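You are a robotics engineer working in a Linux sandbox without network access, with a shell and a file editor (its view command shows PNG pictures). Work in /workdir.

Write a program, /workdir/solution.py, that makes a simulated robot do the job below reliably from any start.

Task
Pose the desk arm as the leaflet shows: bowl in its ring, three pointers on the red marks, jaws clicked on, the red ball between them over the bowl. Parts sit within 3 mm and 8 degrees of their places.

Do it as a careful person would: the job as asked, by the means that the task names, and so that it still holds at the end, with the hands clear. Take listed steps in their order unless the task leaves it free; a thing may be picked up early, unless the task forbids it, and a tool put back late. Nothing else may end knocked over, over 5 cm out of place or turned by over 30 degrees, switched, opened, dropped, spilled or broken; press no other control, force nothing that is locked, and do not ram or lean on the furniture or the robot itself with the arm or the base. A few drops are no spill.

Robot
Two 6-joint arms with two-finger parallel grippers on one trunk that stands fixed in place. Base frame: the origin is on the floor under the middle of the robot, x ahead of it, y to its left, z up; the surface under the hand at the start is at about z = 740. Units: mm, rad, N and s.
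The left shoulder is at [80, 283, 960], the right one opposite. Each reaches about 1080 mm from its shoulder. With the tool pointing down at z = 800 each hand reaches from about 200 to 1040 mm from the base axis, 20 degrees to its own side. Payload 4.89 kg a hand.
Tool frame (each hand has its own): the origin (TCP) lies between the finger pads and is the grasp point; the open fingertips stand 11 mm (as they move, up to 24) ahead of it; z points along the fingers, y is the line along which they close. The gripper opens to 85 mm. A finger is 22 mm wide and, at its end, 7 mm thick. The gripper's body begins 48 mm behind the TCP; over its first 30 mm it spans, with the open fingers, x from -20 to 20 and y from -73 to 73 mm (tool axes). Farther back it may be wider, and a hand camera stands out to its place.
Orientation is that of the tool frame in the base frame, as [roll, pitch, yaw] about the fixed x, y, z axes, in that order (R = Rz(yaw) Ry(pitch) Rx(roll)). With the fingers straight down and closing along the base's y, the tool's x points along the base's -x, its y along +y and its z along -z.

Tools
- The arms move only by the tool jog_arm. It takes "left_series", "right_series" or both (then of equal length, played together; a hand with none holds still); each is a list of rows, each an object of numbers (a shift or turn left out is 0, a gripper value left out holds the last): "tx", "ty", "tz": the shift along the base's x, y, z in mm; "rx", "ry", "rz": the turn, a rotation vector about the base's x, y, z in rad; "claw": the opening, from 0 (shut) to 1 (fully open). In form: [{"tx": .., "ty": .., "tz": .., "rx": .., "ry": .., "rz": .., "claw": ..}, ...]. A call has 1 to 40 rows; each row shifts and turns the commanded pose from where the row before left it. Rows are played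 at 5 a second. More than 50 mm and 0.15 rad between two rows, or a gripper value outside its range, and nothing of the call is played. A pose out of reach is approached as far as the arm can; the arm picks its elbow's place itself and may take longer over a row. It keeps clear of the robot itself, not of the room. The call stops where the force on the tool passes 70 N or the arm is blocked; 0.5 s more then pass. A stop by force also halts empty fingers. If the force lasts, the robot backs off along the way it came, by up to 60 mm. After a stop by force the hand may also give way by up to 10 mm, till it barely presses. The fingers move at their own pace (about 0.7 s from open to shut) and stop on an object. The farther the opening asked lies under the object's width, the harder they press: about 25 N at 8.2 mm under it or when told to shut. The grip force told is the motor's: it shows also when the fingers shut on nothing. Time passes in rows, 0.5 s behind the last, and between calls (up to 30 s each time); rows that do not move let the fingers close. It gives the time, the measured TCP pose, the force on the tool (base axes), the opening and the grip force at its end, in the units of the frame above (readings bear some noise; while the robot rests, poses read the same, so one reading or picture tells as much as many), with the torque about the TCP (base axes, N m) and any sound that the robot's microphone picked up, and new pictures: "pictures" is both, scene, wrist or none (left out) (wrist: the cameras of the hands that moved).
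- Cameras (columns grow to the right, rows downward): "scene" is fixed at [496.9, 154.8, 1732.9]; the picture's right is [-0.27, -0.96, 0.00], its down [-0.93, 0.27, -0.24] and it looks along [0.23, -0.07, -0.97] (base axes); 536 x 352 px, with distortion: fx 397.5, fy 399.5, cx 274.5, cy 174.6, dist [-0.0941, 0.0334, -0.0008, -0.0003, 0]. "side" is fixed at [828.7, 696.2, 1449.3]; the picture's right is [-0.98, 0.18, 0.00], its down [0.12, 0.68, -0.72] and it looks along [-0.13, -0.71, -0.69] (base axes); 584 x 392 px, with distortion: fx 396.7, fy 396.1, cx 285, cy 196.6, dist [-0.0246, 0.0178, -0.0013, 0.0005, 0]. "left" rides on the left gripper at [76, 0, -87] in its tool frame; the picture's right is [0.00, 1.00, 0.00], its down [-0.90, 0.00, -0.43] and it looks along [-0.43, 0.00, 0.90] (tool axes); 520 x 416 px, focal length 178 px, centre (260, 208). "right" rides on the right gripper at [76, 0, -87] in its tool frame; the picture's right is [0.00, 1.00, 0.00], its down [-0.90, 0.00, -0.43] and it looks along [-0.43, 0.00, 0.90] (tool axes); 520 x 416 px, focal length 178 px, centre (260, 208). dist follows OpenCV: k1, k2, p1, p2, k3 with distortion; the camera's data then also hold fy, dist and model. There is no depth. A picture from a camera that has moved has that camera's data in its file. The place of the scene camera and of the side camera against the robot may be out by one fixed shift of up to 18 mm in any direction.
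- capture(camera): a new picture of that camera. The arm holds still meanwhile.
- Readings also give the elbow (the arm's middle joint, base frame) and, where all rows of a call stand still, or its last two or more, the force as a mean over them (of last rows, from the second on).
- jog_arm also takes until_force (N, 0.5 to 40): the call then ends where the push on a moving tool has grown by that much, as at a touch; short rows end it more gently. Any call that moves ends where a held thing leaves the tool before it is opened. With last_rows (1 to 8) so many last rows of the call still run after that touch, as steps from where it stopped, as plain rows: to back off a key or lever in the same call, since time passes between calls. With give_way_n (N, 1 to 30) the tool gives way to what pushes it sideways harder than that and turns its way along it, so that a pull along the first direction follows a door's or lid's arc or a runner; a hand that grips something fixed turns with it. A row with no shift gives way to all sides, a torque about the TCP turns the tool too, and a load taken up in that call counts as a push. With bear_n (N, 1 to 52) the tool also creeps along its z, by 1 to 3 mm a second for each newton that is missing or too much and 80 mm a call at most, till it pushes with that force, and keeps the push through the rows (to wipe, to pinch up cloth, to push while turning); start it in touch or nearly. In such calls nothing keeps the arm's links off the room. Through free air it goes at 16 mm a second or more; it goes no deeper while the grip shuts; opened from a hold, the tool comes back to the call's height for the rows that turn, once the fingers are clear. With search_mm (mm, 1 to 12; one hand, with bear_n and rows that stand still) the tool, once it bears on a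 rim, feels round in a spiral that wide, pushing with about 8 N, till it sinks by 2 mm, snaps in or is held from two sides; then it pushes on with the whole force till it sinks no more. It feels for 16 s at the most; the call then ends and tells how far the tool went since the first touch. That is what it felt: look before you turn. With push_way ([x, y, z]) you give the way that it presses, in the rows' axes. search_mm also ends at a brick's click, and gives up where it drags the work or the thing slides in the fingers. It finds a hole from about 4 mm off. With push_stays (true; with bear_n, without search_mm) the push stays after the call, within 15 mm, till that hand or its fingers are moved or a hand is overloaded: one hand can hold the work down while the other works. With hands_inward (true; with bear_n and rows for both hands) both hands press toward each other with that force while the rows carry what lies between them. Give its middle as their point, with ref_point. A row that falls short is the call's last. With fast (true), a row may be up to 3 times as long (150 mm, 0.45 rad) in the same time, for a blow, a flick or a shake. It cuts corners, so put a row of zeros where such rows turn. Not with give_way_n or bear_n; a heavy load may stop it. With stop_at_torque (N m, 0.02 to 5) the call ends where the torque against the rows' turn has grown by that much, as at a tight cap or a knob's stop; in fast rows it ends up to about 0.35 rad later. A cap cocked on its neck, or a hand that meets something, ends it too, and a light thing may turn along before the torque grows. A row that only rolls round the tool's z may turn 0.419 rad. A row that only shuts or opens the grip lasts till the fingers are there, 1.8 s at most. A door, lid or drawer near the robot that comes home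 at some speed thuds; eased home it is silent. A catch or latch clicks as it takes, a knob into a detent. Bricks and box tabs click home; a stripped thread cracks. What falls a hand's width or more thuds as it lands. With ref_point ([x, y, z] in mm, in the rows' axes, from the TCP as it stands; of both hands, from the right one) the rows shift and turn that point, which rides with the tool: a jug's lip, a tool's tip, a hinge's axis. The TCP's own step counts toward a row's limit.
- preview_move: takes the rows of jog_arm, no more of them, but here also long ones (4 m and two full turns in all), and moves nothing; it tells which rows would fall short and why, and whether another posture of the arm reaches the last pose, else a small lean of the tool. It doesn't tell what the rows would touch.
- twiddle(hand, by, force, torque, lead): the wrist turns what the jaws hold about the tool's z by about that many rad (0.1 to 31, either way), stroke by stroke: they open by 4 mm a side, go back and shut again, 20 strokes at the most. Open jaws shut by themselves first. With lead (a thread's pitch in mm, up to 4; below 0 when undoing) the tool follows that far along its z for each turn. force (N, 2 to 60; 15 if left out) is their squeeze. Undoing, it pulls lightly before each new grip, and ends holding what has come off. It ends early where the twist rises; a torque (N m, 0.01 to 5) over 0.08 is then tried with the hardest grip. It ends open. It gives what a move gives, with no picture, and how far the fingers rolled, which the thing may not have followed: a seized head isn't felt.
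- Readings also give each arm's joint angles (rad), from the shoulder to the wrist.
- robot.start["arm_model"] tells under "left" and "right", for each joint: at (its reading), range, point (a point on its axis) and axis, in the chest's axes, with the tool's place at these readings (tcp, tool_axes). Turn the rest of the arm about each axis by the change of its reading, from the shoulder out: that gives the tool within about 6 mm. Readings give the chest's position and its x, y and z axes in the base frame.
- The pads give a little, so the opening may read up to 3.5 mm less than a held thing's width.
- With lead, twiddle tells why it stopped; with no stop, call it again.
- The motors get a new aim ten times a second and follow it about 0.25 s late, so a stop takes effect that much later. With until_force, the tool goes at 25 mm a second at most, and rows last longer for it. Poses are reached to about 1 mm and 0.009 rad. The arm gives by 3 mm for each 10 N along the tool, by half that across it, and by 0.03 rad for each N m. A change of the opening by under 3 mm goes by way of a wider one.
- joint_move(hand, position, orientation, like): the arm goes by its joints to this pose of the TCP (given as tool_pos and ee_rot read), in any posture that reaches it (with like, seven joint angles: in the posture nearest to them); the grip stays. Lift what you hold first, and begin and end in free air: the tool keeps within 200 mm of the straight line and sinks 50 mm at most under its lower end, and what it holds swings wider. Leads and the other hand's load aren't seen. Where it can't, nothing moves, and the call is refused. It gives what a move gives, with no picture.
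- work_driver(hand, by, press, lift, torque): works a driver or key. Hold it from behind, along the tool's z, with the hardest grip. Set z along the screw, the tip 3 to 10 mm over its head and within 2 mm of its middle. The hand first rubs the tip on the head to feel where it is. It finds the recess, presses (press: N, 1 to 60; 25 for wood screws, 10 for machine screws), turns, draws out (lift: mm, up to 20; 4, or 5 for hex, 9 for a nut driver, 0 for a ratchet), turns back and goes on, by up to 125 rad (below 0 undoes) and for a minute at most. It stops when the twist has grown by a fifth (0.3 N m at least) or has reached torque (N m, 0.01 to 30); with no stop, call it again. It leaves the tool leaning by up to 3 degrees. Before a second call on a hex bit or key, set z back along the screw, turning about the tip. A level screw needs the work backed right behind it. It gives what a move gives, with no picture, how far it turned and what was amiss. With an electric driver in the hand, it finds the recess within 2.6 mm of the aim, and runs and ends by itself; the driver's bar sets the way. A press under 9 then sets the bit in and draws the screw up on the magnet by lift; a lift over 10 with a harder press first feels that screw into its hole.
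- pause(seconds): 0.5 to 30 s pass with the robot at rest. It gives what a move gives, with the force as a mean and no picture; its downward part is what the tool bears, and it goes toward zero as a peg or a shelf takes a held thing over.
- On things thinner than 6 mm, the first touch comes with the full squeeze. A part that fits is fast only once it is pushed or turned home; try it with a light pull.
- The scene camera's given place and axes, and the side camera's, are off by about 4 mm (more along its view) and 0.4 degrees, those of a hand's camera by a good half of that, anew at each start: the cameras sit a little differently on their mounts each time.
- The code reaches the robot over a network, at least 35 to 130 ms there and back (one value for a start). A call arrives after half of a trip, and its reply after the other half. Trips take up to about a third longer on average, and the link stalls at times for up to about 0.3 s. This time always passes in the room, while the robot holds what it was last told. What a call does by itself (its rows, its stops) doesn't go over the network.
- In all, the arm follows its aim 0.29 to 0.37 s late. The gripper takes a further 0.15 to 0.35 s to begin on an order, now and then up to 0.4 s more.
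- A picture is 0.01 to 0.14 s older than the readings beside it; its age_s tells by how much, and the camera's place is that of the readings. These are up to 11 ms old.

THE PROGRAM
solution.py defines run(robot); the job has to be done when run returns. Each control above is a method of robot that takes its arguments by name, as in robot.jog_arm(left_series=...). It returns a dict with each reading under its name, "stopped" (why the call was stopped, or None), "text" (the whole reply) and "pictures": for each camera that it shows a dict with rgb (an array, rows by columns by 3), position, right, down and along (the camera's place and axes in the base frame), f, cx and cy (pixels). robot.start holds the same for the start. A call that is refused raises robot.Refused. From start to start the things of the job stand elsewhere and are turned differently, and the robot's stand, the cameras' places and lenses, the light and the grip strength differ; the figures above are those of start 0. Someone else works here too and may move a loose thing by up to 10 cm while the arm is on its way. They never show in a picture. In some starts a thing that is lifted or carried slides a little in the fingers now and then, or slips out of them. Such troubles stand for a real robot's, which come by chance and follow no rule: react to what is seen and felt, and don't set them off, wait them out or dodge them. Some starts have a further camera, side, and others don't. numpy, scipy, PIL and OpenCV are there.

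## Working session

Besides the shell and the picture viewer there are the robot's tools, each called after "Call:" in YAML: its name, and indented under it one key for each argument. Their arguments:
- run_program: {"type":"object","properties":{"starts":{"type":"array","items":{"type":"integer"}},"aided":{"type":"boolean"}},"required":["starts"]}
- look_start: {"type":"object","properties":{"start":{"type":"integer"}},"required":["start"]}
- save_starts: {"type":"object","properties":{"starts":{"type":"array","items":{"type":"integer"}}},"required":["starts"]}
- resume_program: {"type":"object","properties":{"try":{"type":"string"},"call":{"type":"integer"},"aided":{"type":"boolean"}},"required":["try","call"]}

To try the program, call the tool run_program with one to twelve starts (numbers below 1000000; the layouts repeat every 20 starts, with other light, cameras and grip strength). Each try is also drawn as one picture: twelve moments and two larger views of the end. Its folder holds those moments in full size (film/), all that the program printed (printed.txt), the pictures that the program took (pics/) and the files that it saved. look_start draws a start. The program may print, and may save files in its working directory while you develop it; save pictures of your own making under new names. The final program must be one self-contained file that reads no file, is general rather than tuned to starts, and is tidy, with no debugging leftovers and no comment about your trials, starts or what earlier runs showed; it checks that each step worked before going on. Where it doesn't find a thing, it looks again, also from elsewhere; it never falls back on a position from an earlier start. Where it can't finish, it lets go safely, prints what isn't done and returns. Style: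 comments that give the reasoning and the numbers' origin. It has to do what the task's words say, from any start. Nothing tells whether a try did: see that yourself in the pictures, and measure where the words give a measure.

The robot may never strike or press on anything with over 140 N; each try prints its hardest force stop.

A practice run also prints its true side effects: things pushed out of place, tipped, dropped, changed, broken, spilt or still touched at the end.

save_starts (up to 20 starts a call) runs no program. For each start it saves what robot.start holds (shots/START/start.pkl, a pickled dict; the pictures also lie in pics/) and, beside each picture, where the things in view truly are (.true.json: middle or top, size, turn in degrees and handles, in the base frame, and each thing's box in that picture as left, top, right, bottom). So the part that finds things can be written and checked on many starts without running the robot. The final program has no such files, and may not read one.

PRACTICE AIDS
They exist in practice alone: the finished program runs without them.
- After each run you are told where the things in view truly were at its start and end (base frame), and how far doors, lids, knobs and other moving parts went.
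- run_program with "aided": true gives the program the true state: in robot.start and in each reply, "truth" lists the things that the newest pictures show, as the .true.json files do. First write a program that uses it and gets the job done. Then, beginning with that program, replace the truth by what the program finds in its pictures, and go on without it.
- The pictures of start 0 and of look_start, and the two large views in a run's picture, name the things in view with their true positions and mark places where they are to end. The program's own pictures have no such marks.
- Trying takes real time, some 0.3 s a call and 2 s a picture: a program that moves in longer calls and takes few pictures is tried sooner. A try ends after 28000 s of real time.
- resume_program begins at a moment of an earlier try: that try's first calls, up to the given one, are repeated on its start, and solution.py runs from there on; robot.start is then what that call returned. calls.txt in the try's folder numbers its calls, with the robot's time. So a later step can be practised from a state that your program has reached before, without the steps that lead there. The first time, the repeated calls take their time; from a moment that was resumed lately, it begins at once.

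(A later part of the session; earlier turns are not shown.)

```bash
cd /workdir; cat src/d_fit.py src/e_spot.py src/f_hand.py
```

```text
# ---------------------------------------------------------------- pictures and model fits

# A right fit finds 0.8 to 1 of its edge points, a wrong one mostly under 0.6.
GOOD_FIT, SURE_FIT = 0.68, 0.85
# How many pixels the rounds of a fit search, for a close guess and for a rough one.
NARROW, WIDE = (3, 2, 2), (12, 8, 6, 4, 3, 2, 2)


class View:
    """One picture of a hand camera, with the hand's state at that moment."""

    def __init__(self, picture, tool, opening, mount):
        self.rgb = cv2.GaussianBlur(picture["rgb"].astype(np.float32), (0, 0), 0.6)
        self.focal = picture["f"]
        # The given centre counts from the picture's corner, array indices from a pixel's middle.
        self.centre = np.array([picture["cx"], picture["cy"]]) - 0.5
        self.given = np.eye(4)
        self.given[:3] = np.column_stack([picture[k] for k in ("right", "down", "along", "position")])
        self.tool, self.gripper, self.mount = tool, gripper(round(opening, 1)), mount

    @property
    def camera(self):
        """The given camera pose with the hand's calibration applied."""
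        return self.given @ nudge(self.mount)

    def project(self, points, camera=None):
        local = apply(inverse(self.camera if camera is None else camera), points)
        return self.centre + self.focal * local[..., :2] / np.maximum(local[..., 2:], 1e-3)

    def inside(self, pixels, margin=4):
        return ((pixels > margin) & (pixels < np.array(self.rgb.shape[1::-1]) - margin)).all(-1)

    def colours(self, pixels):
        return cv2.remap(self.rgb, pixels.astype(np.float32), None, cv2.INTER_CUBIC,
                         borderMode=cv2.BORDER_REPLICATE)


class Edges:
    """Points on the edges that a scene should show in a view, and where the picture has them.

    A scene is a list of (solids, pose). Only the first `fitted` entries give points; the rest, and
    the gripper, just hide them.
    """

    def __init__(self, view, camera, scene, fitted, reach):
        self.view = view
        pieces = [(k, solid, pose) for k, (solids, pose) in enumerate(scene + [(view.gripper, view.tool)])
                  for solid in solids]
        rows = [self.sample(view, camera, n, *piece) for n, piece in enumerate(pieces) if piece[0] < fitted]
        piece, self.part, self.local, world, self.normal = map(np.concatenate, zip(*rows))
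        pixels = view.project(world, camera)
        keep = np.flatnonzero(view.inside(pixels))
        for n, (_, solid, pose) in enumerate(pieces):
            back = inverse(pose)
            keep = keep[(piece[keep] == n) | ~solid.hides(apply(back, camera[:3, 3]), apply(back, world[keep]))]
        keep = keep[~self.crowded(pixels[keep], self.normal[keep], max(3.2, reach))]
        self.part, self.local, self.normal = self.part[keep], self.local[keep], self.normal[keep]
        self.offset, self.weight = self.search(pixels[keep], reach)
        self.found = pixels[keep] + self.offset[:, None] * self.normal

    @staticmethod
    def sample(view, camera, number, part, solid, pose):
        """Points about 2.5 pixels apart along a piece's edges, with the edges' normals in the picture."""
        ends = solid.seen_edges(apply(inverse(pose), camera[:3, 3]))
        ends = ends[apply(inverse(camera) @ pose, ends)[..., 2].min(1) > 15]
        run = np.diff(view.project(apply(pose, ends), camera), axis=1)[:, 0]
        length = np.linalg.norm(run, axis=1) + 1e-9
        counts = np.minimum(length / 2.5 + 0.7, 150).astype(int)
        edge = np.repeat(np.arange(len(ends)), counts)
        share = (np.arange(len(edge)) - np.repeat(np.cumsum(counts) - counts, counts) + 0.5) / counts[edge]
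        local = ends[edge, 0] + share[:, None] * (ends[edge, 1] - ends[edge, 0])
        normal = (run[:, ::-1] * [1, -1] / length[:, None])[edge]
        return np.full(len(edge), number), np.full(len(edge), part), local, apply(pose, local), normal

    @staticmethod
    def crowded(pixels, normal, radius):
        """Parallel edges within the search's reach get mixed up, and under 3 pixels apart they merge."""
        crowd = np.zeros(len(pixels), bool)
        i, j = cKDTree(pixels).query_pairs(radius, output_type="ndarray").T
        apart = np.abs(((pixels[i] - pixels[j]) * normal[i]).sum(1))
        near = (np.abs((normal[i] * normal[j]).sum(1)) > 0.9) & (apart > 0.8)
        crowd[i[near]] = crowd[j[near]] = True
        return crowd

    def search(self, pixels, reach):
        """The offset of the best colour step along each normal, and a weight for its contrast."""
        if not len(pixels):
            return np.zeros(0), np.zeros(0)
        steps = np.arange(-reach - 1, reach + 1.1, 0.5)
        line = pixels[:, None] + steps[:, None] * self.normal[:, None]
        along = self.normal[:, None, ::-1] * [1, -1]
        colours = sum(self.view.colours(line + k * along) for k in (-1, 0, 1)) / 3
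        slope = np.linalg.norm(colours[:, 2:] - colours[:, :-2], axis=2)
        before, here, after = slope[:, :-2], slope[:, 1:-1], slope[:, 2:]
        peaks = np.where((here >= before) & (here > after), here, 0)
        best = np.argmax(np.sqrt(peaks) * np.exp(-(steps[2:-2] / reach) ** 2), axis=1)
        before, here, after, peak = (a[np.arange(len(best)), best] for a in (before, here, after, peaks))
        fine = 0.25 * (after - before) / np.maximum(2 * here - before - after, 1e-6)
        # Grain and soft shadows give steps of up to 4 grey levels a pixel; from 16 on an edge is clear.
        return steps[2:-2][best] + fine.clip(-0.25, 0.25), ((peak - 4) / 12).clip(0, 1)

    def misses(self, camera, scene):
        """How far, in pixels, the scene's edges lie from those found."""
        poses = np.array([pose for _, pose in scene])[self.part]
        world = np.einsum("nij,nj->ni", poses[:, :3, :3], self.local) + poses[:, :3, 3]
        return ((self.view.project(world, camera) - self.found) * self.normal).sum(1)


def fit(views, scene, guess, spread, hiding=(), reaches=(6, 4, 2.5, 2, 2), camera=None):
    """Adjust the numbers `guess` till the edges of scene(numbers) lie on those in the views.

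    spread is how far each number may plausibly be off, reaches how many pixels each round searches.
    With camera(view, numbers), the numbers may also move the cameras. Returns the numbers and the
    share of the model's edge points that found an edge within a pixel.
    """
    guess, spread, hiding = np.array(guess, float), np.array(spread, float), list(hiding)
    camera = camera or (lambda view, numbers: view.camera)

    def look(numbers, reach):
        parts = scene(numbers)
        return [Edges(view, camera(view, numbers), parts + hiding, len(parts), reach) for view in views]

    def misses(numbers):
        parts = scene(numbers)
        return np.concatenate([e.misses(camera(e.view, numbers), parts) for e in edges])

    numbers = guess.copy()
    for reach in reaches:
        edges = look(numbers, reach)
        contrast = np.concatenate([e.weight for e in edges])
        miss = misses(numbers)
        slopes = np.column_stack([(misses(numbers + d) - miss) / 0.01 for d in 0.01 * np.eye(len(guess))])
        step = np.zeros(len(guess))
        for scale in (reach / 2, reach / 3, reach / 4, reach / 4):
            weight = contrast / (1 + ((miss + slopes @ step) / scale) ** 2) ** 2
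            normal = slopes.T @ (weight[:, None] * slopes) + np.diag(spread ** -2)
            step = -np.linalg.solve(normal, slopes.T @ (weight * miss) + (numbers - guess) / spread ** 2)
        numbers += step
    hits = np.concatenate([(np.abs(e.offset) < 1) & (e.weight > 0.15) for e in look(numbers, 2)])
    return numbers, hits.sum() / max(len(hits), 20)


def best_fit(fits):
    """The best of a lazy series of results with their shares; a sure one ends the series."""
    best = None, 0
    for result, share in fits:
        if share > best[1]:
            best = result, share
        if share > SURE_FIT:
            break
    return best


# ---------------------------------------------------------------- finding things by colour and shape

def paleness(rgb):
    """High on white and on the warm grey plate; as low on black and on strong colours as on the bluish
    table. A camera's colour cast only adds a constant to it."""
    pale = np.log(rgb[..., 0] + 10) - 0.75 * np.log(rgb[..., 2] + 10)
    return np.where(rgb.min(-1) > 0.55 * rgb.max(-1), pale, np.percentile(pale, 35))


def tint(hue, width):
    """A measure that is high where a picture has a strong colour of about this hue."""
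    def likeness(rgb):
        hsv = cv2.cvtColor(rgb, cv2.COLOR_RGB2HSV)
        return hsv[..., 1] ** 2 * np.exp(-(wrap(hsv[..., 0] - hue) / width) ** 2) * (hsv[..., 2] > 35)
    return likeness


class Thing:
    """A part to be found.

    shades: how high `measure` is on each of its solids, where the table has 0. height: the level of
    what is seen from above. rests: how it may lie on a surface. pitch: mm to a pixel of the search.
    turns: 1 for each of its axes about which a turn shows. shell: its solids as an obstacle.
    """

    def __init__(self, name, solids, measure, shades, height, rests=(np.eye(4),), yaw_step=360, pitch=1.5,
                 turns=(1, 1, 1), shell=None):
        self.name, self.solids, self.measure, self.shades = name, solids, measure, shades
        self.height, self.rests, self.yaw_step, self.pitch = height, rests, yaw_step, pitch
        self.freedom, self.shell = np.r_[1, 1, 1, turns].clip(1e-3), shell or solids
        self.pose = None

    def stencil(self, pose):
        """The thing from above, and a mask for the band along its edges; both centred on the origin."""
        corners = [apply(pose, solid.corners) for solid in self.solids]
        half = int(max(np.abs(c[:, :2]).max() for c in corners) / self.pitch) + 6
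        shape = np.zeros((2 * half + 1, 2 * half + 1), np.float32)
        for points, shade in sorted(zip(corners, self.shades), key=lambda pair: pair[0][:, 2].max()):
            outline = cv2.convexHull(np.int32(16 * (points[:, :2] / self.pitch + half)))
            cv2.fillConvexPoly(shape, outline, shade, shift=4)
        mask = np.float32(cv2.morphologyEx(shape, cv2.MORPH_GRADIENT, np.ones((9, 9))) > 0)
        shape = cv2.GaussianBlur(shape, (0, 0), 0.8)
        shape = mask * (shape - np.average(shape, weights=mask))
        return shape / np.sqrt((shape ** 2).sum() * mask.sum()), mask / mask.sum()

    def spot(self, view, centre, radius, rest):
        """Likely poses within a square on the table, best first, by correlation with its stencil."""
        steps = np.arange(-radius, radius, self.pitch)
        xs, ys = np.meshgrid(centre[0] + steps, centre[1] + steps)
        pixels = view.project(np.dstack([xs, ys, np.full_like(xs, TABLE + self.height)]))
        seen = view.inside(pixels, 0)
        top = self.measure(view.colours(pixels).clip(0, 255))
        top = np.where(seen, top, np.percentile(top, 35)).astype(np.float32)
        poses = [turn(Z, yaw) @ rest for yaw in range(0, 360, self.yaw_step)]
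        best, which = np.zeros(top.shape), np.zeros(top.shape, int)
        for n, (shape, mask) in enumerate(map(self.stencil, poses)):
            variance = cv2.filter2D(top ** 2, -1, mask) - cv2.filter2D(top, -1, mask) ** 2
            # The added 0.05 keeps faint shadows on the bare table from scoring.
            score = seen * cv2.filter2D(top, -1, shape) / np.sqrt(variance + 0.05 ** 2)
            which[score > best] = n
            best = np.maximum(best, score)
        peaks = np.argwhere((best > 0.4) & (best == cv2.dilate(best, np.ones((25, 25)))))
        peaks = peaks[np.argsort(-best[tuple(peaks.T)])]
        return [shift(xs[r, c], ys[r, c], TABLE) @ poses[which[r, c]] for r, c in peaks]


# ---------------------------------------------------------------- the robot's hands

DOWN = turn(Y, 180)            # fingers down, closing along y, the camera on the robot's side
CAMERA = (76, 0, -87)          # the hand camera in the tool frame
FULL_OPENING = 85
SHIFTS, TURNS = ("tx", "ty", "tz"), ("rx", "ry", "rz")


def tool_pose(point, yaw=0.0, lean=0.0):
    """Fingers down at a point, the camera looking along yaw; lean tips the fingers that way too."""
    return shift(*point) @ turn(Z, yaw) @ turn(Y, -lean) @ DOWN


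def pinch(point, width, yaw=0.0, lean=0.0):
    """The tool pose whose fingertips end at a point when they hold something of this width."""
    return tool_pose(point, yaw, lean) @ shift(z=-fingertip(width))


def viewpoint(target, yaw, lean, distance):
    """The tool pose whose camera is `distance` from the target and has it clear of the fingers."""
    return tool_pose(target, yaw, lean) @ shift(z=-distance) @ shift(*np.negative(CAMERA))


class Link:
    """The robot and its latest readings; not every reply brings all of them."""

    def __init__(self, robot):
        self.robot, self.readings, self.heard = robot, dict(robot.start), ""

    def call(self, control, **arguments):
        try:
            reply = getattr(self.robot, control)(**arguments)
        except self.robot.Refused as refusal:
            raise Trouble(f"{control} was refused: {refusal}") from None
        self.readings.update(reply)
        self.heard += "".join(line for line in reply["text"].splitlines() if line.startswith("heard"))
        return reply


class Hand:
    def __init__(self, link, side):
        self.link, self.side = link, side
        self.sign = 1 if side == "left" else -1
        self.shoulder = np.array([60, 420 * self.sign, 960])
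        self.mount = np.zeros(6)       # the camera's calibration, shared with all its views
        self.board = None              # where this hand finds the board; the hands differ by a millimetre

    def reading(self, name):
        return np.array(self.link.readings[f"{self.side}_{name}"], float)

    @property
    def pose(self):
        pose = shift(*self.reading("tool_pos"))
        pose[:3, :3] = Rotation.from_euler("xyz", self.reading("ee_rot")).as_matrix()
        return pose

    @property
    def opening(self):
        return float(self.reading("opening"))

    def roll(self, pose):
        """The turn about the vertical, counted without passing the wrist's stop behind the hand."""
        middle = -20 * self.sign
        (a, b), (c, d) = (pose @ inverse(DOWN))[:2, :2]
        return middle + wrap(heading((a + d, c - b)) - middle)

    def shape(self, pose, opening):
        """The hand at a pose as a scene. The wrist's housings lie toward the shoulder, however the tool rolls."""
        wrist = pose @ shift(z=-242)
        across = unit(np.cross(Z, wrist[:3, 3] - self.shoulder))
        back = unit(np.cross(across, pose[:3, 2]))
        wrist[:3, :3] = np.column_stack([back, across, np.cross(back, across)])
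        return [(gripper(round(opening, 1)) + MOUNTING, pose), (WRIST, wrist)]

    def stages(self, way, step, degrees):
        """Poses at most `step` mm and `degrees` apart on the straight lines through a list of poses."""
        stages = way[:1]
        for start, goal in zip(way, way[1:]):
            roll = self.roll(goal) - self.roll(start)
            tilt = np.degrees(rotation_between(start, turn(Z, -roll) @ goal))
            count = 1 + int(max(gap(start, goal)[0] / step, (abs(roll) + np.linalg.norm(tilt)) / degrees))
            stages += [moved_to(turn(Z, roll * t) @ turn(tilt, t) @ start, (1 - t) * start[:3, 3] + t * goal[:3, 3])
                       for t in np.linspace(0, 1, count + 1)[1:]]
        return stages

    def rows(self, poses, step, degrees=7.5):
        stages = self.stages([self.pose, *poses], step, degrees)
        return [dict(zip(SHIFTS + TURNS, map(float, np.r_[b[:3, 3] - a[:3, 3], rotation_between(a, b)])))
                for a, b in zip(stages, stages[1:])]

    def play(self, rows, **options):
        """Play rows, and two still ones so that the readings settle. Returns why it stopped, if it did."""
        rows = rows + [{}, {}]
        for first in range(0, len(rows), 40):
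            reply = self.link.call("jog_arm", **{f"{self.side}_series": rows[first:first + 40]}, **options)
            if reply["stopped"]:
                return reply["stopped"]
        return None

    def move(self, *poses, step=40, **options):
        stopped = self.play(self.rows(poses, step), **options)
        distance, angle = gap(self.pose, poses[-1])
        if stopped or distance > 12 or angle > 5:
            raise Trouble(f"the {self.side} hand ended {distance:.0f} mm from its aim: {stopped or 'out of reach'}")

    def slide(self, way, **options):
        """One small shift. Returns why it stopped, if it did."""
        return self.play([dict(zip(SHIFTS, map(float, way)))], **options)

    def settle(self, pose, within=0.4):
        """Take out the millimetre or so that friction in the robot's joints leaves after a move."""
        for _ in range(5):
            miss = pose[:3, 3] - self.pose[:3, 3]
            if np.linalg.norm(miss) < within:
                return
            self.slide(0.7 * miss)

    def raised(self, pose, height, slant):
        """The pose raised to a height over the table, if it is lower, and drawn in by `slant` times the rise."""
        rise = max(0, TABLE + height - pose[2, 3])
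        return shift(*slant * rise * unit((self.shoulder - pose[:3, 3])[:2]), rise) @ pose

    def reaches(self, *poses):
        """The preview passes poses that the stretched arm misses by a centimetre, so ask for 18 mm more."""
        farther = [shift(*18 * unit(apply(pose, (0, 0, -242)) - self.shoulder)) @ pose for pose in poses]
        try:
            reply = self.link.call("preview_move", **{f"{self.side}_series": self.rows(farther, 400, 60)})
        except Trouble:
            return False
        return "every row is in reach" in reply["text"]

    def grip(self, opening):
        """Open to this width, or with 0 squeeze. Returns the width that the fingers stopped at."""
        self.play([{"claw": opening / FULL_OPENING}])
        return self.opening

    def force(self):
        """The force on the resting tool as a mean, since one reading has 0.5 N of noise."""
        self.play([{}] * 4)
        return self.reading("force")

    def look(self):
        picture = self.link.call("capture", camera=self.side)["pictures"][self.side]
        return View(picture, self.pose, self.opening, self.mount)
```

```bash
cd /workdir; sed -n 1,300p src/g_job.py
```

```text
# ---------------------------------------------------------------- what is known of the bench

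# Camera yaw and lean for a close look at a part, in the order of choice.
LOOKS = ((0, 30), (-90, 0), (0, 0), (60, 30), (-90, 30), (90, 0), (-45, 15), (0, 18), (-75, 18), (150, 0),
         (-150, 0), (-150, 30), (120, 30))


class Bench:
    """The board, the desk arm and the loose parts, and the ways of looking at them."""

    def __init__(self, robot):
        self.link = Link(robot)
        self.left, self.right = Hand(self.link, "left"), Hand(self.link, "right")
        self.hand = self.left
        self.bowl = Thing("bowl", BOWL, tint(225, 20), (1,), 70, pitch=3, turns=(1, 1, 0), shell=BOWL_SHELL)
        self.orange = Thing("orange jaw", jaw(-1), tint(22, 12), (1, 0, 1, 0, 0), 16, jaw_rests(-1), yaw_step=6)
        self.white = Thing("white jaw", jaw(1), paleness, (1, 0, 1, -0.2, -0.2), 16, jaw_rests(1), yaw_step=6)
        self.ball = Thing("red ball", BALL, tint(355, 12), (1,), 17, [shift(z=BALL_RADIUS)], turns=(0, 0, 0))
        self.joints = FOLDED.copy()
        self.measured_by = None    # the hand that has measured the joints since the desk arm was last touched
        self.riders = set()        # the parts that ride on the forearm
        self.held = None           # the part in the fingers
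        self.in_hand = np.eye(4)   # its pose in the tool frame

    @property
    def board(self):
        return self.hand.board

    def place(self, thing, joints=None):
        """Where a part belongs, as the desk arm stands now or at these joints."""
        if thing is self.bowl:
            return self.board @ shift(*RING)
        link = forearm(self.board, self.joints if joints is None else joints)
        if thing is self.ball:
            # Midway between the jaws and their pegs, it rests on the four pegs' corners.
            return link @ shift(SEAT[0] + 42.1, 0, SEAT[2] + 15.4)
        return link @ shift(*SEAT * (1, 1 if thing is self.orange else -1, 1))

    def parts(self, but=None):
        return [(thing.shell, self.place(thing) if thing in self.riders else thing.pose)
                for thing in (self.bowl, self.orange, self.white, self.ball)
                if thing.pose is not None and thing not in (but, self.held)]

    def scene(self, but=None):
        return [(BOARD, self.board)] + desk_arm(self.board, self.joints) + self.parts(but)

    def room(self, pose, opening, but=None):
        """The gap between the hand at this pose, with what it holds, and everything known."""
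        obstacles = self.scene(but) + [(SURROUNDINGS, self.board)]
        load = [(self.held.solids, pose @ self.in_hand)] if self.held else []
        return min(clearance(*piece, obstacles) for piece in self.hand.shape(pose, opening) + load)

    def free(self, way, opening, spare):
        """Whether a way has `spare` mm of room all along, or about as much as at its ends."""
        needed = max(0, min(spare, *(self.room(end, opening) - 1 for end in (way[0], way[-1]))))
        return all(self.room(pose, opening) >= needed for pose in self.hand.stages(way, 20, 10))

    def route(self, goal, *then):
        """A way up, across and down for the empty hand, or None if that or the poses after it are out of reach.

        Low and slanting ways spare the arm's reach. At 120 mm the fingertips pass over the bowl, at 225
        over the raised desk arm.
        """
        hand = self.hand
        for height, slant in ((120, 0.5), (120, 0), (225, 0.5), (225, 0)):
            way = [hand.raised(pose, height, slant) for pose in (hand.pose, goal)] + [goal]
            if self.board is None or (height, slant) == (225, 0) or self.free([hand.pose] + way, hand.opening, 18):
                return way if hand.reaches(*way[1:], *then) else None

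    def park(self):
        aside = tool_pose((340, 560 * self.hand.sign, TABLE + 290))
        self.hand.move(*self.route(aside) or [self.hand.raised(self.hand.pose, 225, 0.5), aside])

    def look_at(self, target, distances, ways, count, thing=None):
        """Pictures of a point from the first `count` stands that are free; ways are yaws and leans on the board.

        If the point lies on a thing, nothing else may stand in the line of sight.
        """
        hand, views = self.hand, []
        screens = [(solid, inverse(pose)) for solids, pose in self.scene(thing) for solid in solids if thing]
        for distance, (yaw, lean) in itertools.product(distances, ways):
            if len(views) == count:
                break
            pose = viewpoint(target, heading(self.board[:, 0]) + yaw, lean, distance)
            eye = apply(pose, CAMERA)
            if (not any(solid.hides(apply(back, eye), apply(back, [target])) for solid, back in screens)
                    and all(self.room(shift(z=z) @ pose, hand.opening) > 15 for z in (0, 35, 70, 110))
                    and (way := self.route(pose))):
                hand.move(*way)
                views.append(hand.look())
        return views

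    def overviews(self, y):
        """Pictures of the table from high up, one by one; each shows about 550 by 1100 mm of it."""
        for x, aside, lean in ((610, 0, 8), (520, -120, 0), (760, 100, 20), (640, 250, 8), (640, -250, 8)):
            if way := self.route(viewpoint((x, y + aside, TABLE), 0, lean, 480)):
                self.hand.move(*way)
                yield self.hand.look()

    def use(self, hand):
        """Work with this hand from now on; the other one waits out of the way."""
        known = [] if self.board is None else [self.board]
        if hand is not self.hand:
            self.park()
            self.hand = hand
        if hand.board is None:
            hand.grip(40)
            if not any(map(self.calibrate, itertools.chain(known, self.board_guesses()))):
                raise Trouble("the board was not found")

    def board_guesses(self):
        stencil = BOARD[:2] + [slab(circle(41, RING[:2]), (12, 13))]
        plate = Thing("board", stencil, paleness, (1, 0.2, 1), PLATE, yaw_step=3, pitch=4)

        def refine(view, guess):
            numbers, share = fit([view], lambda n: [(BOARD, guess @ shift(*n[:2]) @ turn(Z, n[2]))],
                                 (0, 0, 0), (10, 10, 3), desk_arm(guess, self.joints))
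            return guess @ shift(*numbers[:2]) @ turn(Z, numbers[2]), share

        for view in self.overviews(-30):
            guesses = plate.spot(view, (700, -50), 480, np.eye(4))[:3]
            board, share = best_fit(refine(view, guess) for guess in guesses)
            if share > 0.62:
                yield board

    def calibrate(self, guess):
        """Fit the camera's mount, the board and the joints together. Views from all round part the
        mount's sideways error from the board's place; upright and leaning ones its depth from the height."""
        def scene(numbers):
            board = guess @ shift(*numbers[6:9]) @ turn(Z, numbers[9])
            return [(BOARD, board)] + desk_arm(board, numbers[10:])

        hand, middle, share = self.hand, apply(guess, (10, 90, 40)), 0
        stands = ((250, [(0, 0), (0, 12), (0, 24)]), (190, [(-30, 40), (-10, 35), (10, 30)]),
                  (200, [(-110, 5), (-80, 10), (-60, 20), (-100, 25)]),
                  (200, [(110, 5), (80, 10), (60, 20), (100, 25)]), (190, [(45, 35), (20, 35)]))
        hand.board = guess
        try:
            views = [view for distance, ways in stands for view in self.look_at(middle, [distance], ways, 1)]
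        finally:
            hand.board = None
        if len(views) >= 3:
            numbers, share = fit(views, scene, np.r_[np.zeros(10), self.joints],
                                 [4] * 3 + [0.5] * 3 + [8, 8, 1, 2] + [3] * 3, self.parts(), WIDE,
                                 lambda view, numbers: view.given @ nudge(numbers[:6]))
        if share > GOOD_FIT:
            hand.mount[:], hand.board, self.joints = numbers[:6], scene(numbers)[0][1], numbers[10:]
        return share > GOOD_FIT

    def read_joints(self, views):
        """Fit the joints to the views. If the arm is not near where it should be, try farther off."""
        hiding = [(BOARD, self.board)] + self.parts()
        if self.held:
            hiding.append((self.held.solids, self.hand.pose @ self.in_hand))
        offsets = sorted(itertools.product((0, -8, 8), repeat=3), key=np.linalg.norm)
        fits = (fit(views, lambda n: desk_arm(self.board, n), self.joints + offset, [5] * 3, hiding, WIDE)
                for offset in offsets)
        joints, share = next(fits)
        if share < GOOD_FIT or np.abs(joints - self.joints).max() > 4:
            joints, share = best_fit(itertools.chain([(joints, share)], fits))
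        if share < 0.6:
            raise Trouble("the desk arm was not made out")
        self.joints = joints

    def measure_joints(self):
        """The shoulder and elbow show best from the dials' side, the turntable from above."""
        if self.measured_by is self.hand:
            return
        middle, across = apply(forearm(self.board, self.joints), (10, 0, 0)), self.joints[0]
        side = [(across + yaw, lean) for lean in (50, 35) for yaw in (0, -25, 25)]
        top = [(across + yaw * self.hand.sign, lean) for lean in (0, 15, 28) for yaw in (-90, 0, -45)]
        views = self.look_at(middle, (180, 220), side, 1) + self.look_at(middle, (170, 210), top, 1)
        if not views:
            raise Trouble("there is no way to look at the desk arm")
        self.read_joints(views)
        self.measured_by = self.hand

    def floor(self, point):
        """The height over the table of what a part would lie on at a point: bowl, plate or table."""
        if self.bowl.pose is not None and np.linalg.norm((point - self.bowl.pose[:3, 3])[:2]) < 45:
            return self.bowl.pose[2, 3] - TABLE + 6
        return PLATE * (BOARD[0].clearance(apply(inverse(self.board), [(*point[:2], TABLE + PLATE / 2)])) < 0)

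    def spot(self, thing, view, centre, radius, rest):
        """The two likeliest poses of a part in a view, slid along the line of sight onto their floors."""
        poses = []
        for pose in thing.spot(view, centre, radius, rest):
            middle = apply(pose, corners_of(thing.solids).mean(0))
            sight = view.camera[:3, 3] - middle
            # What seems to lie farther off than the leaflet's foot is printed on it.
            if apply(inverse(self.board), middle)[0] < 260:
                poses.append(shift(*sight * self.floor(middle) / sight[2]) @ pose)
        return poses[:2]

    def fit_thing(self, thing, views, guess, spread, reaches):
        """The pose of a part near a guess, free by `spread` along and about its own axes, and the share."""
        numbers, share = fit(views, lambda n: [(thing.solids, guess @ nudge(n))], np.zeros(6),
                             spread * thing.freedom, self.scene(but=thing), reaches)
        return guess @ nudge(numbers), share

    def examine(self, thing, guess, again=True):
        """Two close looks at where a part is thought to be. Sets its pose, and tells whether it is there."""
        thing.pose = guess
        middle = apply(guess, corners_of(thing.solids).mean(0))
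        views = self.look_at(middle + 4 * Z, (240, 300) if thing is self.bowl else (140, 190, 240), LOOKS, 2, thing)
        thing.pose = None
        spotted = (pose for rest in thing.rests for view in views[::-1]
                   for pose in self.spot(thing, view, middle, 160, rest))
        starts = itertools.chain([guess], spotted) if len(views) == 2 else ()
        pose, share = best_fit(self.fit_thing(thing, views, start, (6, 6, 4, 4, 4, 6), reaches)
                               for start in starts for reaches in (WIDE[1:], NARROW))
        if share > 0.5 and again and (share < GOOD_FIT or gap(pose, guess)[0] > 40):
            return self.examine(thing, pose, again=False)
        if share > GOOD_FIT:
            thing.pose = pose
        return share > GOOD_FIT

    def find(self, thing):
        """Look where a part was last, then where it would have fallen from there, then over the whole table."""
        last, thing.pose = thing.pose, None
        if last is not None:
            fall = last[2, 3] - TABLE - self.floor(last[:3, 3])
            if self.examine(thing, last) or fall > 50 and self.examine(thing, shift(z=8 - fall) @ last):
                return
        centre = apply(self.board, (-60, -100 if thing is self.bowl else 250, 0))
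        for view in self.overviews(centre[1]):
            if any(self.examine(thing, guess) for guess in self.spot(thing, view, centre, 450, thing.rests[0])):
                return
        raise Trouble(f"the {thing.name} was not found")


# ---------------------------------------------------------------- handling the loose parts

# A way to hold a part: the tool's pose on it, its width between the pads, and the pose to bring it to.
Hold = namedtuple("Hold", "grip width goal")
# On the board's frame: a spot behind the bowl where a jaw has room to turn, and others to put a part down.
STATION = (-88, 328)
SPOTS = (STATION, (-170, 330), (-10, 340), (-90, 410), (-200, 240), (-180, 420))


class Handling(Bench):
    def __init__(self, robot):
        super().__init__(robot)
        self.trail = []            # the tool poses by which the held part has come

    def check_still_there(self, thing):
        """Someone may have moved the part since it was found."""
        pose, share = self.fit_thing(thing, [self.hand.look()], thing.pose, (1, 1, 0.5, 0.3, 0.3, 1), (4, 2, 2))
        if share < 0.5 or gap(pose, thing.pose)[0] > 2.5:
            raise Trouble(f"the {thing.name} is no longer where it was seen")

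    def pick(self, thing, holds):
        """Take a part with the first hold that is free and in reach, here and at its goal. Returns it, or None."""
        hand = self.hand
        for margin, hold in itertools.product((2.5, 0.4), holds):
            down, opening = thing.pose @ hold.grip, max(hold.width + 12, 26)
            above = down @ shift(z=-45)
            descent = down, down @ shift(z=-20), above, shift(z=40) @ above
            if (all(self.room(pose, opening, but=thing) > margin for pose in descent)
                    and self.room(hold.goal @ hold.grip, hold.width + 7, but=thing) > 0.3
                    and (way := self.route(above, down, shift(z=25) @ hold.goal @ hold.grip))):
                break
        else:
            return None
        hand.grip(opening)
        hand.move(*way)
        self.check_still_there(thing)
        hand.move(down, step=5, until_force=4)
        self.check_still_there(thing)
        hand.settle(down)
        if abs(hand.grip(0) - hold.width) > 3.5:
            raise Trouble(f"the fingers shut to {hand.opening:.0f} mm on the {thing.name}")
        self.held, self.in_hand, self.trail = thing, inverse(hand.pose) @ thing.pose, [hand.pose]
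        return hold

    def check_hold(self):
        """Measure how the part sits in the fingers: it may have slid along the pads or swung between them."""
        thing, view = self.held, self.hand.look()
        if self.hand.opening < 1.5:
            raise Trouble(f"the {thing.name} has left the fingers")
        pads = self.hand.pose @ shift(z=16)
        starts = [(0, 0, 0, 0, 0, 0), (0, 0, 5, 0, 0, 0), (5, 0, 0, 0, 0, 0), (-5, 0, 0, 0, 0, 0)]
        if thing is self.ball:
            spread = 4, 0.5, 4, 0.01, 0.01, 0.01
        else:
            spread = (4, 1, 4, 4, 8, 3) if thing is self.bowl else (4, 0.5, 4, 0.5, 8, 0.5)
            starts += [(0, 0, 0, 0, swing, 0) for swing in (10, -10, 22, -22)]

        def pose(numbers):
            return pads @ nudge(numbers) @ shift(z=-16) @ self.in_hand

        numbers, share = best_fit(fit([view], lambda n: [(thing.solids, pose(n))], start, spread, self.scene(), reaches)
                                  for start in starts for reaches in (WIDE[1:], NARROW))
        if share < GOOD_FIT:
            raise Trouble(f"the {thing.name} does not sit right in the fingers")
        self.in_hand = inverse(self.hand.pose) @ pose(numbers)

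    def holding_at(self, pose):
        """The tool pose that puts the held part at this pose."""
        return pose @ inverse(self.in_hand)
```

```bash
cd /workdir; sed -n 300,600p src/g_job.py; cat src/dbg.py src/x1.py t20.py
```

```text
        return pose @ inverse(self.in_hand)

    def carry(self, *poses):
        way = [self.holding_at(pose) for pose in poses]
        self.hand.move(*way, step=25)
        self.trail += way

    def bring(self, goal, detours):
        """Carry the held part to a goal as low as there is room, so that it would not fall far.

        It goes by the first free one of the detours (lists of points on the board), and rises at its end.
        """
        hand, start = self.hand, self.hand.pose @ self.in_hand
        bottom = apply(start, corners_of(self.held.solids))[:, 2].min() - TABLE
        for height, detour in itertools.product((28, 45, 100, 190), detours):
            lifted = shift(*hand.pose[:3, 2] * max(height - bottom, 16) / hand.pose[2, 2]) @ start
            points = [apply(self.board, (x, y, 0)) for x, y in detour]
            way = [lifted] + [moved_to(goal, (x, y, lifted[2, 3])) for x, y, _ in points]
            way += [moved_to(goal, (*way[-1][:2, 3], max(goal[2, 3], lifted[2, 3]))), goal]
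            tools = [self.holding_at(pose) for pose in way]
            if self.free(tools, hand.opening, 8) and hand.reaches(*tools):
                return self.carry(*way)
        raise Trouble(f"there is no free way for the {self.held.name}")

    def lower(self, pose, beyond, force, guided=-np.inf):
        """Take the held part down through a pose in small steps, till a touch or a snap.

        The hand steers over the pose. Below the height `guided` it yields to sideways push instead,
        at the 0.15 mm a newton by which the robot gives; such a push would jam the part on its guide.
        """
        hand, aim, free, self.link.heard = self.hand, self.holding_at(pose), self.hand.force(), ""
        for _ in range(40):
            miss, push = aim[:3, 3] - hand.pose[:3, 3], hand.reading("force") - free
            touch = push[2] > force - 1 and hand.force()[2] - free[2] > force
            if touch or miss[2] > beyond or "snap" in self.link.heard:
                return
            aside = 0.4 * miss[:2] if -miss[2] > guided else 0.15 * push[:2]
            if stopped := hand.slide([*aside, -np.clip(-miss[2] / 3, 0.7, 1.5)]):
                raise Trouble(f"the {self.held.name} was not set down: {stopped}")

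    def release(self, opening):
        hand = self.hand
        if self.held:
            self.held.pose, self.held = hand.pose @ self.in_hand, None
        hand.grip(min(opening, FULL_OPENING))
        hand.play(hand.rows([hand.pose @ shift(z=-50)], 10))

    def let_go(self):
        """After trouble: put back what the fingers still hold by the way it came, open them and draw away."""
        hand = self.hand
        if self.held and hand.opening > 1.5:
            hand.play(hand.rows([shift(z=10) @ hand.pose] + self.trail[::-1], 20), until_force=3)
        if hand.reading("gripper_force") > 2 or hand.pose[2, 3] < TABLE + 200 or self.held:
            self.release(max(hand.opening + 7, 20))

    def set_aside(self, thing):
        """Put a part that lies tipped or hemmed in on a free spot. Tells whether there was a way to hold it."""
        others = [apply(inverse(self.board), pose[:3, 3])[:2] for _, pose in self.parts(but=thing)]
        spot = max(SPOTS, key=lambda spot: min([115] + [np.linalg.norm(spot - other) for other in others]))
        point = apply(self.board, (*spot, 0))
        holds = self.ball_holds(shift(*point + BALL_RADIUS * Z)) if thing is self.ball else self.jaw_holds(thing, point)
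        if hold := self.pick(thing, holds):
            self.bring(shift(z=12) @ hold.goal, [[spot], [STATION, spot]])
            self.lower(hold.goal, 1, 2)
            self.release(hold.width + 10)
        return hold is not None

    @staticmethod
    def jaw_holds(jaw, point):
        """Holds to lay a jaw down at a point. If it is tipped, the first ones roll it a quarter turn toward
        upright: they pinch it end to end with the hand leaning one way, and let go leaning the other."""
        axis = shift(z=8)
        roll = 90 * round(np.degrees(np.arctan2(jaw.pose[2, 1], jaw.pose[2, 2])) / 90)
        as_it_lies = axis @ turn(X, -roll)

        def laid(roll, drop):
            return shift(*point + (9 + drop) * Z) @ turn(Z, heading(jaw.pose[:, 0])) @ turn(X, roll) @ inverse(axis)

        holds = []
        for new_roll in {0: (), 90: (0,), -90: (0,)}.get(roll, (90, -90)):
            for lean, yaw, drop in itertools.product((45, 55, 35), (90, -90), (3, 7)):
                # A finger's lower corner stands 11 mm aside of its tip; it is to come just under the jaw's axis.
                lean *= np.sign(wrap(new_roll - roll) * yaw)
                corner = shift(z=-(2 if roll % 180 else 6)) @ pinch((24, 0, 0), 68, yaw, lean) @ shift(-11 * np.sign(lean))
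                holds.append(Hold(as_it_lies @ corner, 68, laid(new_roll, drop)))
        for lean, yaw, (x, z) in itertools.product((0, 15, -15, 28, -28, 40, -40), (180, 0), ((2, -5), (8, -1))):
            grip = as_it_lies @ pinch((x, 0, z + abs(lean) / 5), 17, yaw, lean)
            holds.append(Hold(grip, 16 if roll % 180 else 18, laid(roll, 2 if roll % 180 else 0)))
        return holds

    def ball_holds(self, goal):
        """Holds 7 mm past the ball's middle. Whichever way it is taken, it arrives with the fingers straight
        down and closing along the goal's x axis."""
        self.ball.pose = shift(*self.ball.pose[:3, 3])
        arrival = goal @ tool_pose((0, 0, 0), -90)
        takes = [(tool_pose((0, 0, 0), yaw, lean), 7 - lean / 20) for lean in (0, 15, 30, 45)
                 for yaw in (0, -45, 45, -90, 90, -135, 135, 180)]
        return [Hold(take @ shift(z=depth - fingertip(26)), 26, arrival @ inverse(take)) for take, depth in takes]


# ---------------------------------------------------------------- the job

class Job(Handling):
    def __init__(self, robot):
        super().__init__(robot)
        self.swung_aside = False   # whether the desk arm was turned away to get at a fallen part

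    def bowl_placed(self):
        self.use(self.right if self.board is None else self.hand)
        self.find(self.bowl)
        return gap(self.bowl.pose, self.place(self.bowl))[0] < 2.2 and angle_between(self.bowl.pose[:3, 2], Z) < 3

    def move_bowl(self):
        """Pinch the rim, with the fingers along the wall's 15 degree slope, and go round the desk arm."""
        self.use(self.right)
        bowl, goal = self.bowl, shift(*self.place(self.bowl)[:3, 3])
        bowl.pose = bowl.pose @ turn(Z, -heading(bowl.pose[:, 0]))
        rim = shift(-63.5, 0, 69) @ turn(Y, -15) @ turn(Z, 90) @ DOWN
        if not self.pick(bowl, [Hold(turn(Z, side) @ rim, 4.5, goal) for side in (0, 30, -30, 60, -60, 90, -90)]):
            raise Trouble("there is no room to take hold of the bowl")
        x, y, _ = apply(inverse(self.board), bowl.pose[:3, 3])
        front = [(-140, RING[1]), RING[:2]]
        self.bring(shift(z=20) @ goal, [front[1:], [(min(x, -140), y)] + front, [(x, -130), (-140, -130)] + front])
        for height in (10, 3):
            self.check_hold()
            upright = goal @ turn(Z, heading((self.hand.pose @ self.in_hand)[:, 0]))
            self.carry(shift(z=height) @ upright)
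        self.hand.settle(self.holding_at(shift(z=height) @ upright))
        self.lower(upright, 4, 3)
        self.release(20)

    def use_nearer_hand(self):
        self.use(self.left if apply(self.board, (0, 125, 0))[1] > 0 else self.right)

    def arm_posed(self):
        """The pointers within 1.2 degrees, and the ball's seat within 2 mm; the measure is good to 0.5 mm."""
        if self.measured_by is None:
            self.use_nearer_hand()
            self.measure_joints()
        return (np.abs(self.joints - MARKS).max() < 1.2
                and gap(self.place(self.ball), self.place(self.ball, MARKS))[0] < 2)

    def pose_arm(self, goal=MARKS):
        """Hold the forearm's block and lead it along the joints' arcs, one joint after the other.

        Pinched fore and aft, the block can't swing between the pads. With the jaws on there is no room
        for that, but a pinch from the sides does for the turntable and for small corrections.
        """
        self.use_nearer_hand()
        self.measure_joints()
        hand = self.hand
        stages = [np.where(done, goal, self.joints) for done in ((0, 1, 0), (0, 1, 1), (1, 1, 1))]
        grips = [(pinch((54.1, -lean / 4, -5.5 + lean / 5), 35, -90, lean), 42, 35) for lean in (0, 12, 24)]
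        grips += [(pinch((52, 0, -5 + lean / 8), 52, yaw, lean), 62, 52) for yaw, lean in ((0, 0), (0, 20), (180, 20))]
        for grip, opening, width in grips:
            poses = [forearm(self.board, joints) @ grip for joints in [self.joints] + stages]
            above = poses[0] @ shift(z=-45)
            if (min(self.room(pose, opening) for pose in (above, poses[0])) > 0.3
                    and (way := self.route(above, *poses, poses[-1] @ shift(z=-50)))):
                break
        else:
            raise Trouble("there is no way to take hold of the forearm")
        hand.grip(opening)
        hand.move(*way)
        hand.settle(above)
        self.measured_by = None
        hand.move(poses[0], step=5, until_force=3)
        hand.settle(poses[0])
        if abs(hand.grip(0) - width) > 3:
            raise Trouble(f"the fingers shut to {hand.opening:.0f} mm on the forearm")
        for stage, within in zip(stages, (1.2, 1.2, 0.35)):
            self.lead(stage, within)
        self.release(opening)

    def lead(self, goal, within):
        """The pads give, so the links lag by a few degrees: look after every 16 and make up for it."""
        hand = self.hand
        for _ in range(9):
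            miss = goal - self.joints
            largest = np.abs(miss).max()
            if largest < within:
                return
            hold = inverse(forearm(self.board, self.joints)) @ hand.pose
            shares = np.linspace(0, min(1, 16 / largest), 2 + int(min(largest, 16) / 2))[1:]
            path = self.joints + np.outer(shares, miss)
            hand.move(*(forearm(self.board, joints) @ hold for joints in path), until_force=35)
            self.joints = path[-1]
            self.read_joints([hand.look()])

    def seated(self, thing):
        """Whether a jaw or the ball sits in its place. A jaw must have been heard to snap, too; the ball
        has no other rest within 4 mm of the pegs' middle."""
        self.use(self.left)
        self.measure_joints()
        put_on = thing in self.riders
        if put_on:
            self.riders.remove(thing)
            thing.pose = self.place(thing)
        self.find(thing)
        distance, angle = gap(thing.pose, self.place(thing))
        if distance < 4 if thing is self.ball else put_on and distance < 3 and angle < 6:
            self.riders.add(thing)
        return thing in self.riders

    def put_on(self, thing):
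        """Put a jaw or the ball in its place. If it lies so that this can't be done, take one step toward
        it: lay it down elsewhere, or first turn the desk arm away from over it and afterwards back."""
        if self.swung_aside:
            if not self.set_aside(thing):
                raise Trouble(f"there is no room to take hold of the {thing.name}")
            self.swung_aside = False
        elif np.abs(self.joints - MARKS).max() > 3:
            self.pose_arm()
        elif not (self.lay_ball() if thing is self.ball else self.mount_jaw(thing)) and not self.set_aside(thing):
            self.pose_arm(MARKS - (32, 0, 0))
            self.swung_aside = True

    def mount_jaw(self, jaw):
        """Pinch the hub's sides and push it down its post till it snaps; that takes 2 to 3 N.
        Tells whether there was a way to hold it."""
        holds = [Hold(pinch((2, 0, 3.5 + abs(lean) / 5), 18, yaw, lean), 18, self.place(jaw))
                 for yaw in (180, 0) for lean in (0, 15, -15, 28, -28)]
        if angle_between(jaw.pose[:3, 2], Z) > 40 or not self.pick(jaw, holds):
            return False
        self.bring(shift(z=22) @ self.place(jaw), [[STATION]])
        self.measured_by = None
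        for offset in ((0, 0), (0, 0), (0.8, 0), (-0.8, 0), (0, 0.8), (0, -0.8)):
            self.check_hold()
            seat = self.place(jaw) @ shift(*offset)
            self.carry(shift(z=15) @ seat)
            self.lower(seat, 3.5, 3.5, guided=8)
            if "snap" in self.link.heard:
                self.riders.add(jaw)
                self.release(25)
                return True
            self.hand.move(shift(z=18) @ self.hand.pose, step=3)
            self.read_joints([self.hand.look()])
        raise Trouble(f"the {jaw.name} did not click on")

    def lay_ball(self):
        """Let go just over the pegs, as 3 N would push the desk arm down. Tells whether there was a way to hold it."""
        if hold := self.pick(self.ball, self.ball_holds(self.place(self.ball))):
            self.bring(shift(z=25) @ hold.goal, [[STATION]])
            self.check_hold()
            self.measured_by = None
            self.carry(shift(z=6) @ hold.goal)
            self.lower(hold.goal, -1.5, 1.5)
            self.riders.add(self.ball)
            self.release(33)
        return hold is not None

    def steps(self):
        """Each step's name, check and action. Pressing on the desk arm can shift it, so the pointers
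        are checked again after the jaws and after the ball."""
        bowl = "the bowl into its ring", self.bowl_placed, self.move_bowl
        pointers = "the pointers onto the red marks", self.arm_posed, self.pose_arm
        orange, white, ball = ((f"the {thing.name} onto the desk arm", partial(self.seated, thing),
                                partial(self.put_on, thing)) for thing in (self.orange, self.white, self.ball))
        return [bowl, pointers, orange, white, pointers, ball, pointers, bowl]

    def achieve(self, check, act):
        for _ in range(12):
            try:
                if check():
                    return True
                act()
            except Trouble as trouble:
                print("Trouble:", trouble)
                self.let_go()
        return False


def run(robot):
    job = Job(robot)
    for name, check, act in job.steps():
        if not job.achieve(check, act):
            print("Not done:", name)
            break
    job.park()


# ================= development only
import pickle, sys, time, traceback
np.set_printoptions(precision=2, suppress=True, linewidth=200)
_S = dict(n=0, truth={}, t0=time.time(), calls=0, job=None, f=None)
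def _p(P): return f"{P[:3,3]} rpy {Rotation.from_matrix(P[:3,:3]).as_euler('xyz',True).round(1)}"
def _log(*a):
    if _S['f'] is None: _S['f'] = open('log.txt', 'w')
    _S['f'].write(f"[{_S['calls']} t{_S['job'].link.readings.get('time',0):.0f}] " + ' '.join(map(str, a)) + '\n'); _S['f'].flush()
_print = print
def print(*a):
    _log(*a); _print(f"[{_S['calls']}]", ' '.join(map(str, a))[:(1500 if 'Traceback' in str(a) or _S.get('long') else 110)])
_call = Link.call
def _c(self, control, **k):
    r = _call(self, control, **k); _S['calls'] += 1
    for t in r.get('truth') or []: _S['truth'][t['name']] = t
    h = [l for l in r['text'].splitlines() if 'heard' in l or (control == 'jog_arm' and 'out of reach' in l)]
    if r['stopped'] or h: _log('   ', control, r['stopped'], h)
    return r
Link.call = _c
def _look(self):
    pic = self.link.call("capture", camera=self.side)["pictures"][self.side]
    v = View(pic, self.pose, self.opening, self.mount); v.n = _S['n']; _S['n'] += 1
    pickle.dump(dict({k: pic[k] for k in ('rgb','position','right','down','along','f','cx','cy')}, p=self.pose[:3,3], R=self.pose[:3,:3], opening=self.opening, side=self.side, mount=self.mount.copy(),
        board=self.board, joints=_S['job'].joints.copy(), truth=dict(_S['truth']), state=_state(_S['job'])), open(f'v{v.n:03d}.pkl', 'wb'))
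    return v
Hand.look = _look
_TH = 'bowl', 'orange', 'white', 'ball'
def _state(j):
    nm = lambda t: next((k for k in _TH if getattr(j, k) is t), None)
    return dict(hands={h.side: (h.board, h.mount.copy()) for h in (j.left, j.right)}, hand=j.hand.side, joints=j.joints.copy(), poses={k: getattr(j, k).pose for k in _TH},
        riders=[nm(t) for t in j.riders], held=nm(j.held), in_hand=j.in_hand, trail=list(j.trail), mb=j.measured_by and j.measured_by.side, swung=j.swung_aside)
def _restore(j, s):
    for h in (j.left, j.right): h.board = s['hands'][h.side][0]; h.mount[:] = s['hands'][h.side][1]
    j.hand = getattr(j, s['hand']); j.joints = s['joints']; j.riders = {getattr(j, k) for k in s['riders']}; j.held = s['held'] and getattr(j, s['held'])
    for k in _TH: getattr(j, k).pose = s['poses'][k]
    j.in_hand, j.trail, j.measured_by, j.swung_aside = s['in_hand'], s['trail'], s['mb'] and getattr(j, s['mb']), s['swung']
def _save(j, why):
    pickle.dump(_state(j), open(f"s{_S['calls']}.pkl", 'wb')); _log('STATE', why)
_fit = fit
def _tj(): return [_S['truth'].get(x, {}).get('now') for x in ('arm turntable', 'upper arm link', 'forearm link')]
def fit(views, scene, guess, *a, **k):
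    n, q = _fit(views, scene, guess, *a, **k); f = sys._getframe(1)
    while f.f_code.co_name in ('<genexpr>', 'best_fit', 'g', 'fit_thing', 'refine'): f = f.f_back
    who = f.f_code.co_name
    _log('  fit', who, [v.n for v in views], n, f'{q:.2f}', _tj() if _S['truth'] and who in ('read_joints', 'calibrate') else '')
    return n, q
def _wrap(cls, name, show=None, save=False):
    f = getattr(cls, name)
    def g(self, *a, **k):
        if save: _save(self, name + ' ' + ' '.join(x.name for x in a if isinstance(x, Thing)))
        r = f(self, *a, **k)
        _log(name, *[x.name for x in a if isinstance(x, Thing)], r if isinstance(r, (bool, np.bool_, float)) else '', show(self, *a) if show else '')
        return r
    setattr(cls, name, g)
def _tr(t):
    o = next((v for k, v in _S['truth'].items() if k.replace('trial ', '').replace('target ', '') == t.name), None)
    return '' if o is None else f" | true {o.get('centre')} {o.get('yaw')} {o.get('tilt')}"
def _rel(j, t): return ('' if t.pose is None else _p(t.pose) + ' | rel ' + _p(inverse(j.place(t)) @ t.pose)) + _tr(t)
_wrap(Bench, 'calibrate', lambda j, *a: j.hand.side + ' ' + ('' if j.board is None else _p(j.board)))
_wrap(Bench, 'examine', lambda j, t, *a: _rel(j, t))
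_wrap(Handling, 'pick', lambda j, *a: f"{_p(j.in_hand)} op {j.hand.opening}" if j.held else 'NONE')
_wrap(Handling, 'check_hold', lambda j: f"{_p(j.in_hand)} op {j.hand.opening}", True)
_wrap(Handling, 'lower', lambda j, p, *a: f"{j.hand.pose[:3,3]-j.holding_at(p)[:3,3]} F {j.hand.reading('force')}")
_wrap(Handling, 'bring', None, True)
_wrap(Handling, 'set_aside')
_wrap(Job, 'lead', lambda j, *a: f"{j.hand.side} {j.joints} F {j.hand.reading('force')} M {j.hand.reading('moment')}")
for _n in ('arm_posed', 'seated', 'bowl_placed'): _wrap(Job, _n, None, True)
for _n in ('put_on', 'pose_arm', 'move_bowl'): _wrap(Job, _n, None, True)
_slide = Hand.slide
def _sl(self, way, **k):
    r = _slide(self, way, **k); f = sys._getframe(1)
    if f.f_code.co_name == 'lower' and f.f_locals['guided'] > 0:
        F = forearm(_S['job'].board, _S['job'].joints)[:3, :3].T
        _log('      ', F @ (self.pose[:3, 3] - f.f_locals['aim'][:3, 3]), F @ self.reading('force'))
    return r
Hand.slide = _sl
_init = Bench.__init__
def _i(self, robot): _S['job'] = self; _init(self, robot)
Bench.__init__ = _i
_main = run
def run(robot):
    try: _main(robot)
    except Exception: print(traceback.format_exc())
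    print('real', round(time.time() - _S['t0']), 'cpu', round(time.process_time()), 'pics', _S['n'])

def run(robot):
    job = Job(robot); job.hand = hand = job.left
    p = pickle.load(open('/workdir/runs/011_start1/v061.pkl', 'rb')); hand.board = p['board']; hand.mount[:] = p['mount']; job.joints = p['joints']
    print(_p(hand.pose), job.link.readings['left_joint angles'])
    middle, across = apply(forearm(job.board, job.joints), (10, 0, 0)), job.joints[0]
    pose = viewpoint(middle, across, 50, 180); print(_p(pose))
    for st, dg in ((400, 60), (100, 20), (40, 7.5)):
        r = job.link.call("preview_move", left_series=hand.rows(hand.route(pose), st, dg)); print(st, r['text'][:900])
    r = job.link.call("jog_arm", left_series=hand.rows(hand.route(pose), 40, 7.5)); print(r['text'][:1200])
import solution as S, numpy as np, time, pickle
from solution import *
np.set_printoptions(precision=2,suppress=True,linewidth=170)
class R: 
    start=pickle.load(open('shots/0/start.pkl','rb'))
j=Job(R()); j.left.board=shift(715,-105,740); j.joints=MARKS.copy(); j.bowl.pose=j.place(j.bowl)
spot=apply(j.board,(*STATION,0))
for th in (j.orange,j.white):
  for k,rest in enumerate(th.rests):
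    for yaw in (20,100):
        th.pose=shift(*apply(j.board,(-200,330,0)))@turn(Z,yaw)@rest
        t=time.time(); H=j.jaw_holds(th,spot); ok=[]
        for n,h in enumerate(H):
            d=th.pose@h.grip; a=j.room(d,max(h.width+12,26),th); b=j.room(h.goal@h.grip,h.width+7,th)
            if h.width==68 and yaw==20 and th is j.orange and k==2: S._print(n,round(a,1),round(b,1),round(angle_between(d[:3,2],-Z)),round(angle_between((h.goal@h.grip)[:3,2],-Z)),h.goal[:3,2], apply(inverse(h.grip),[(-10,0,8),(58,0,8)]).ravel())
            if a>.4 and b>.3: ok.append(n)
        S._print(th.name,k,yaw,len(H),ok[:14],round(time.time()-t,2))
  th.pose=None
```

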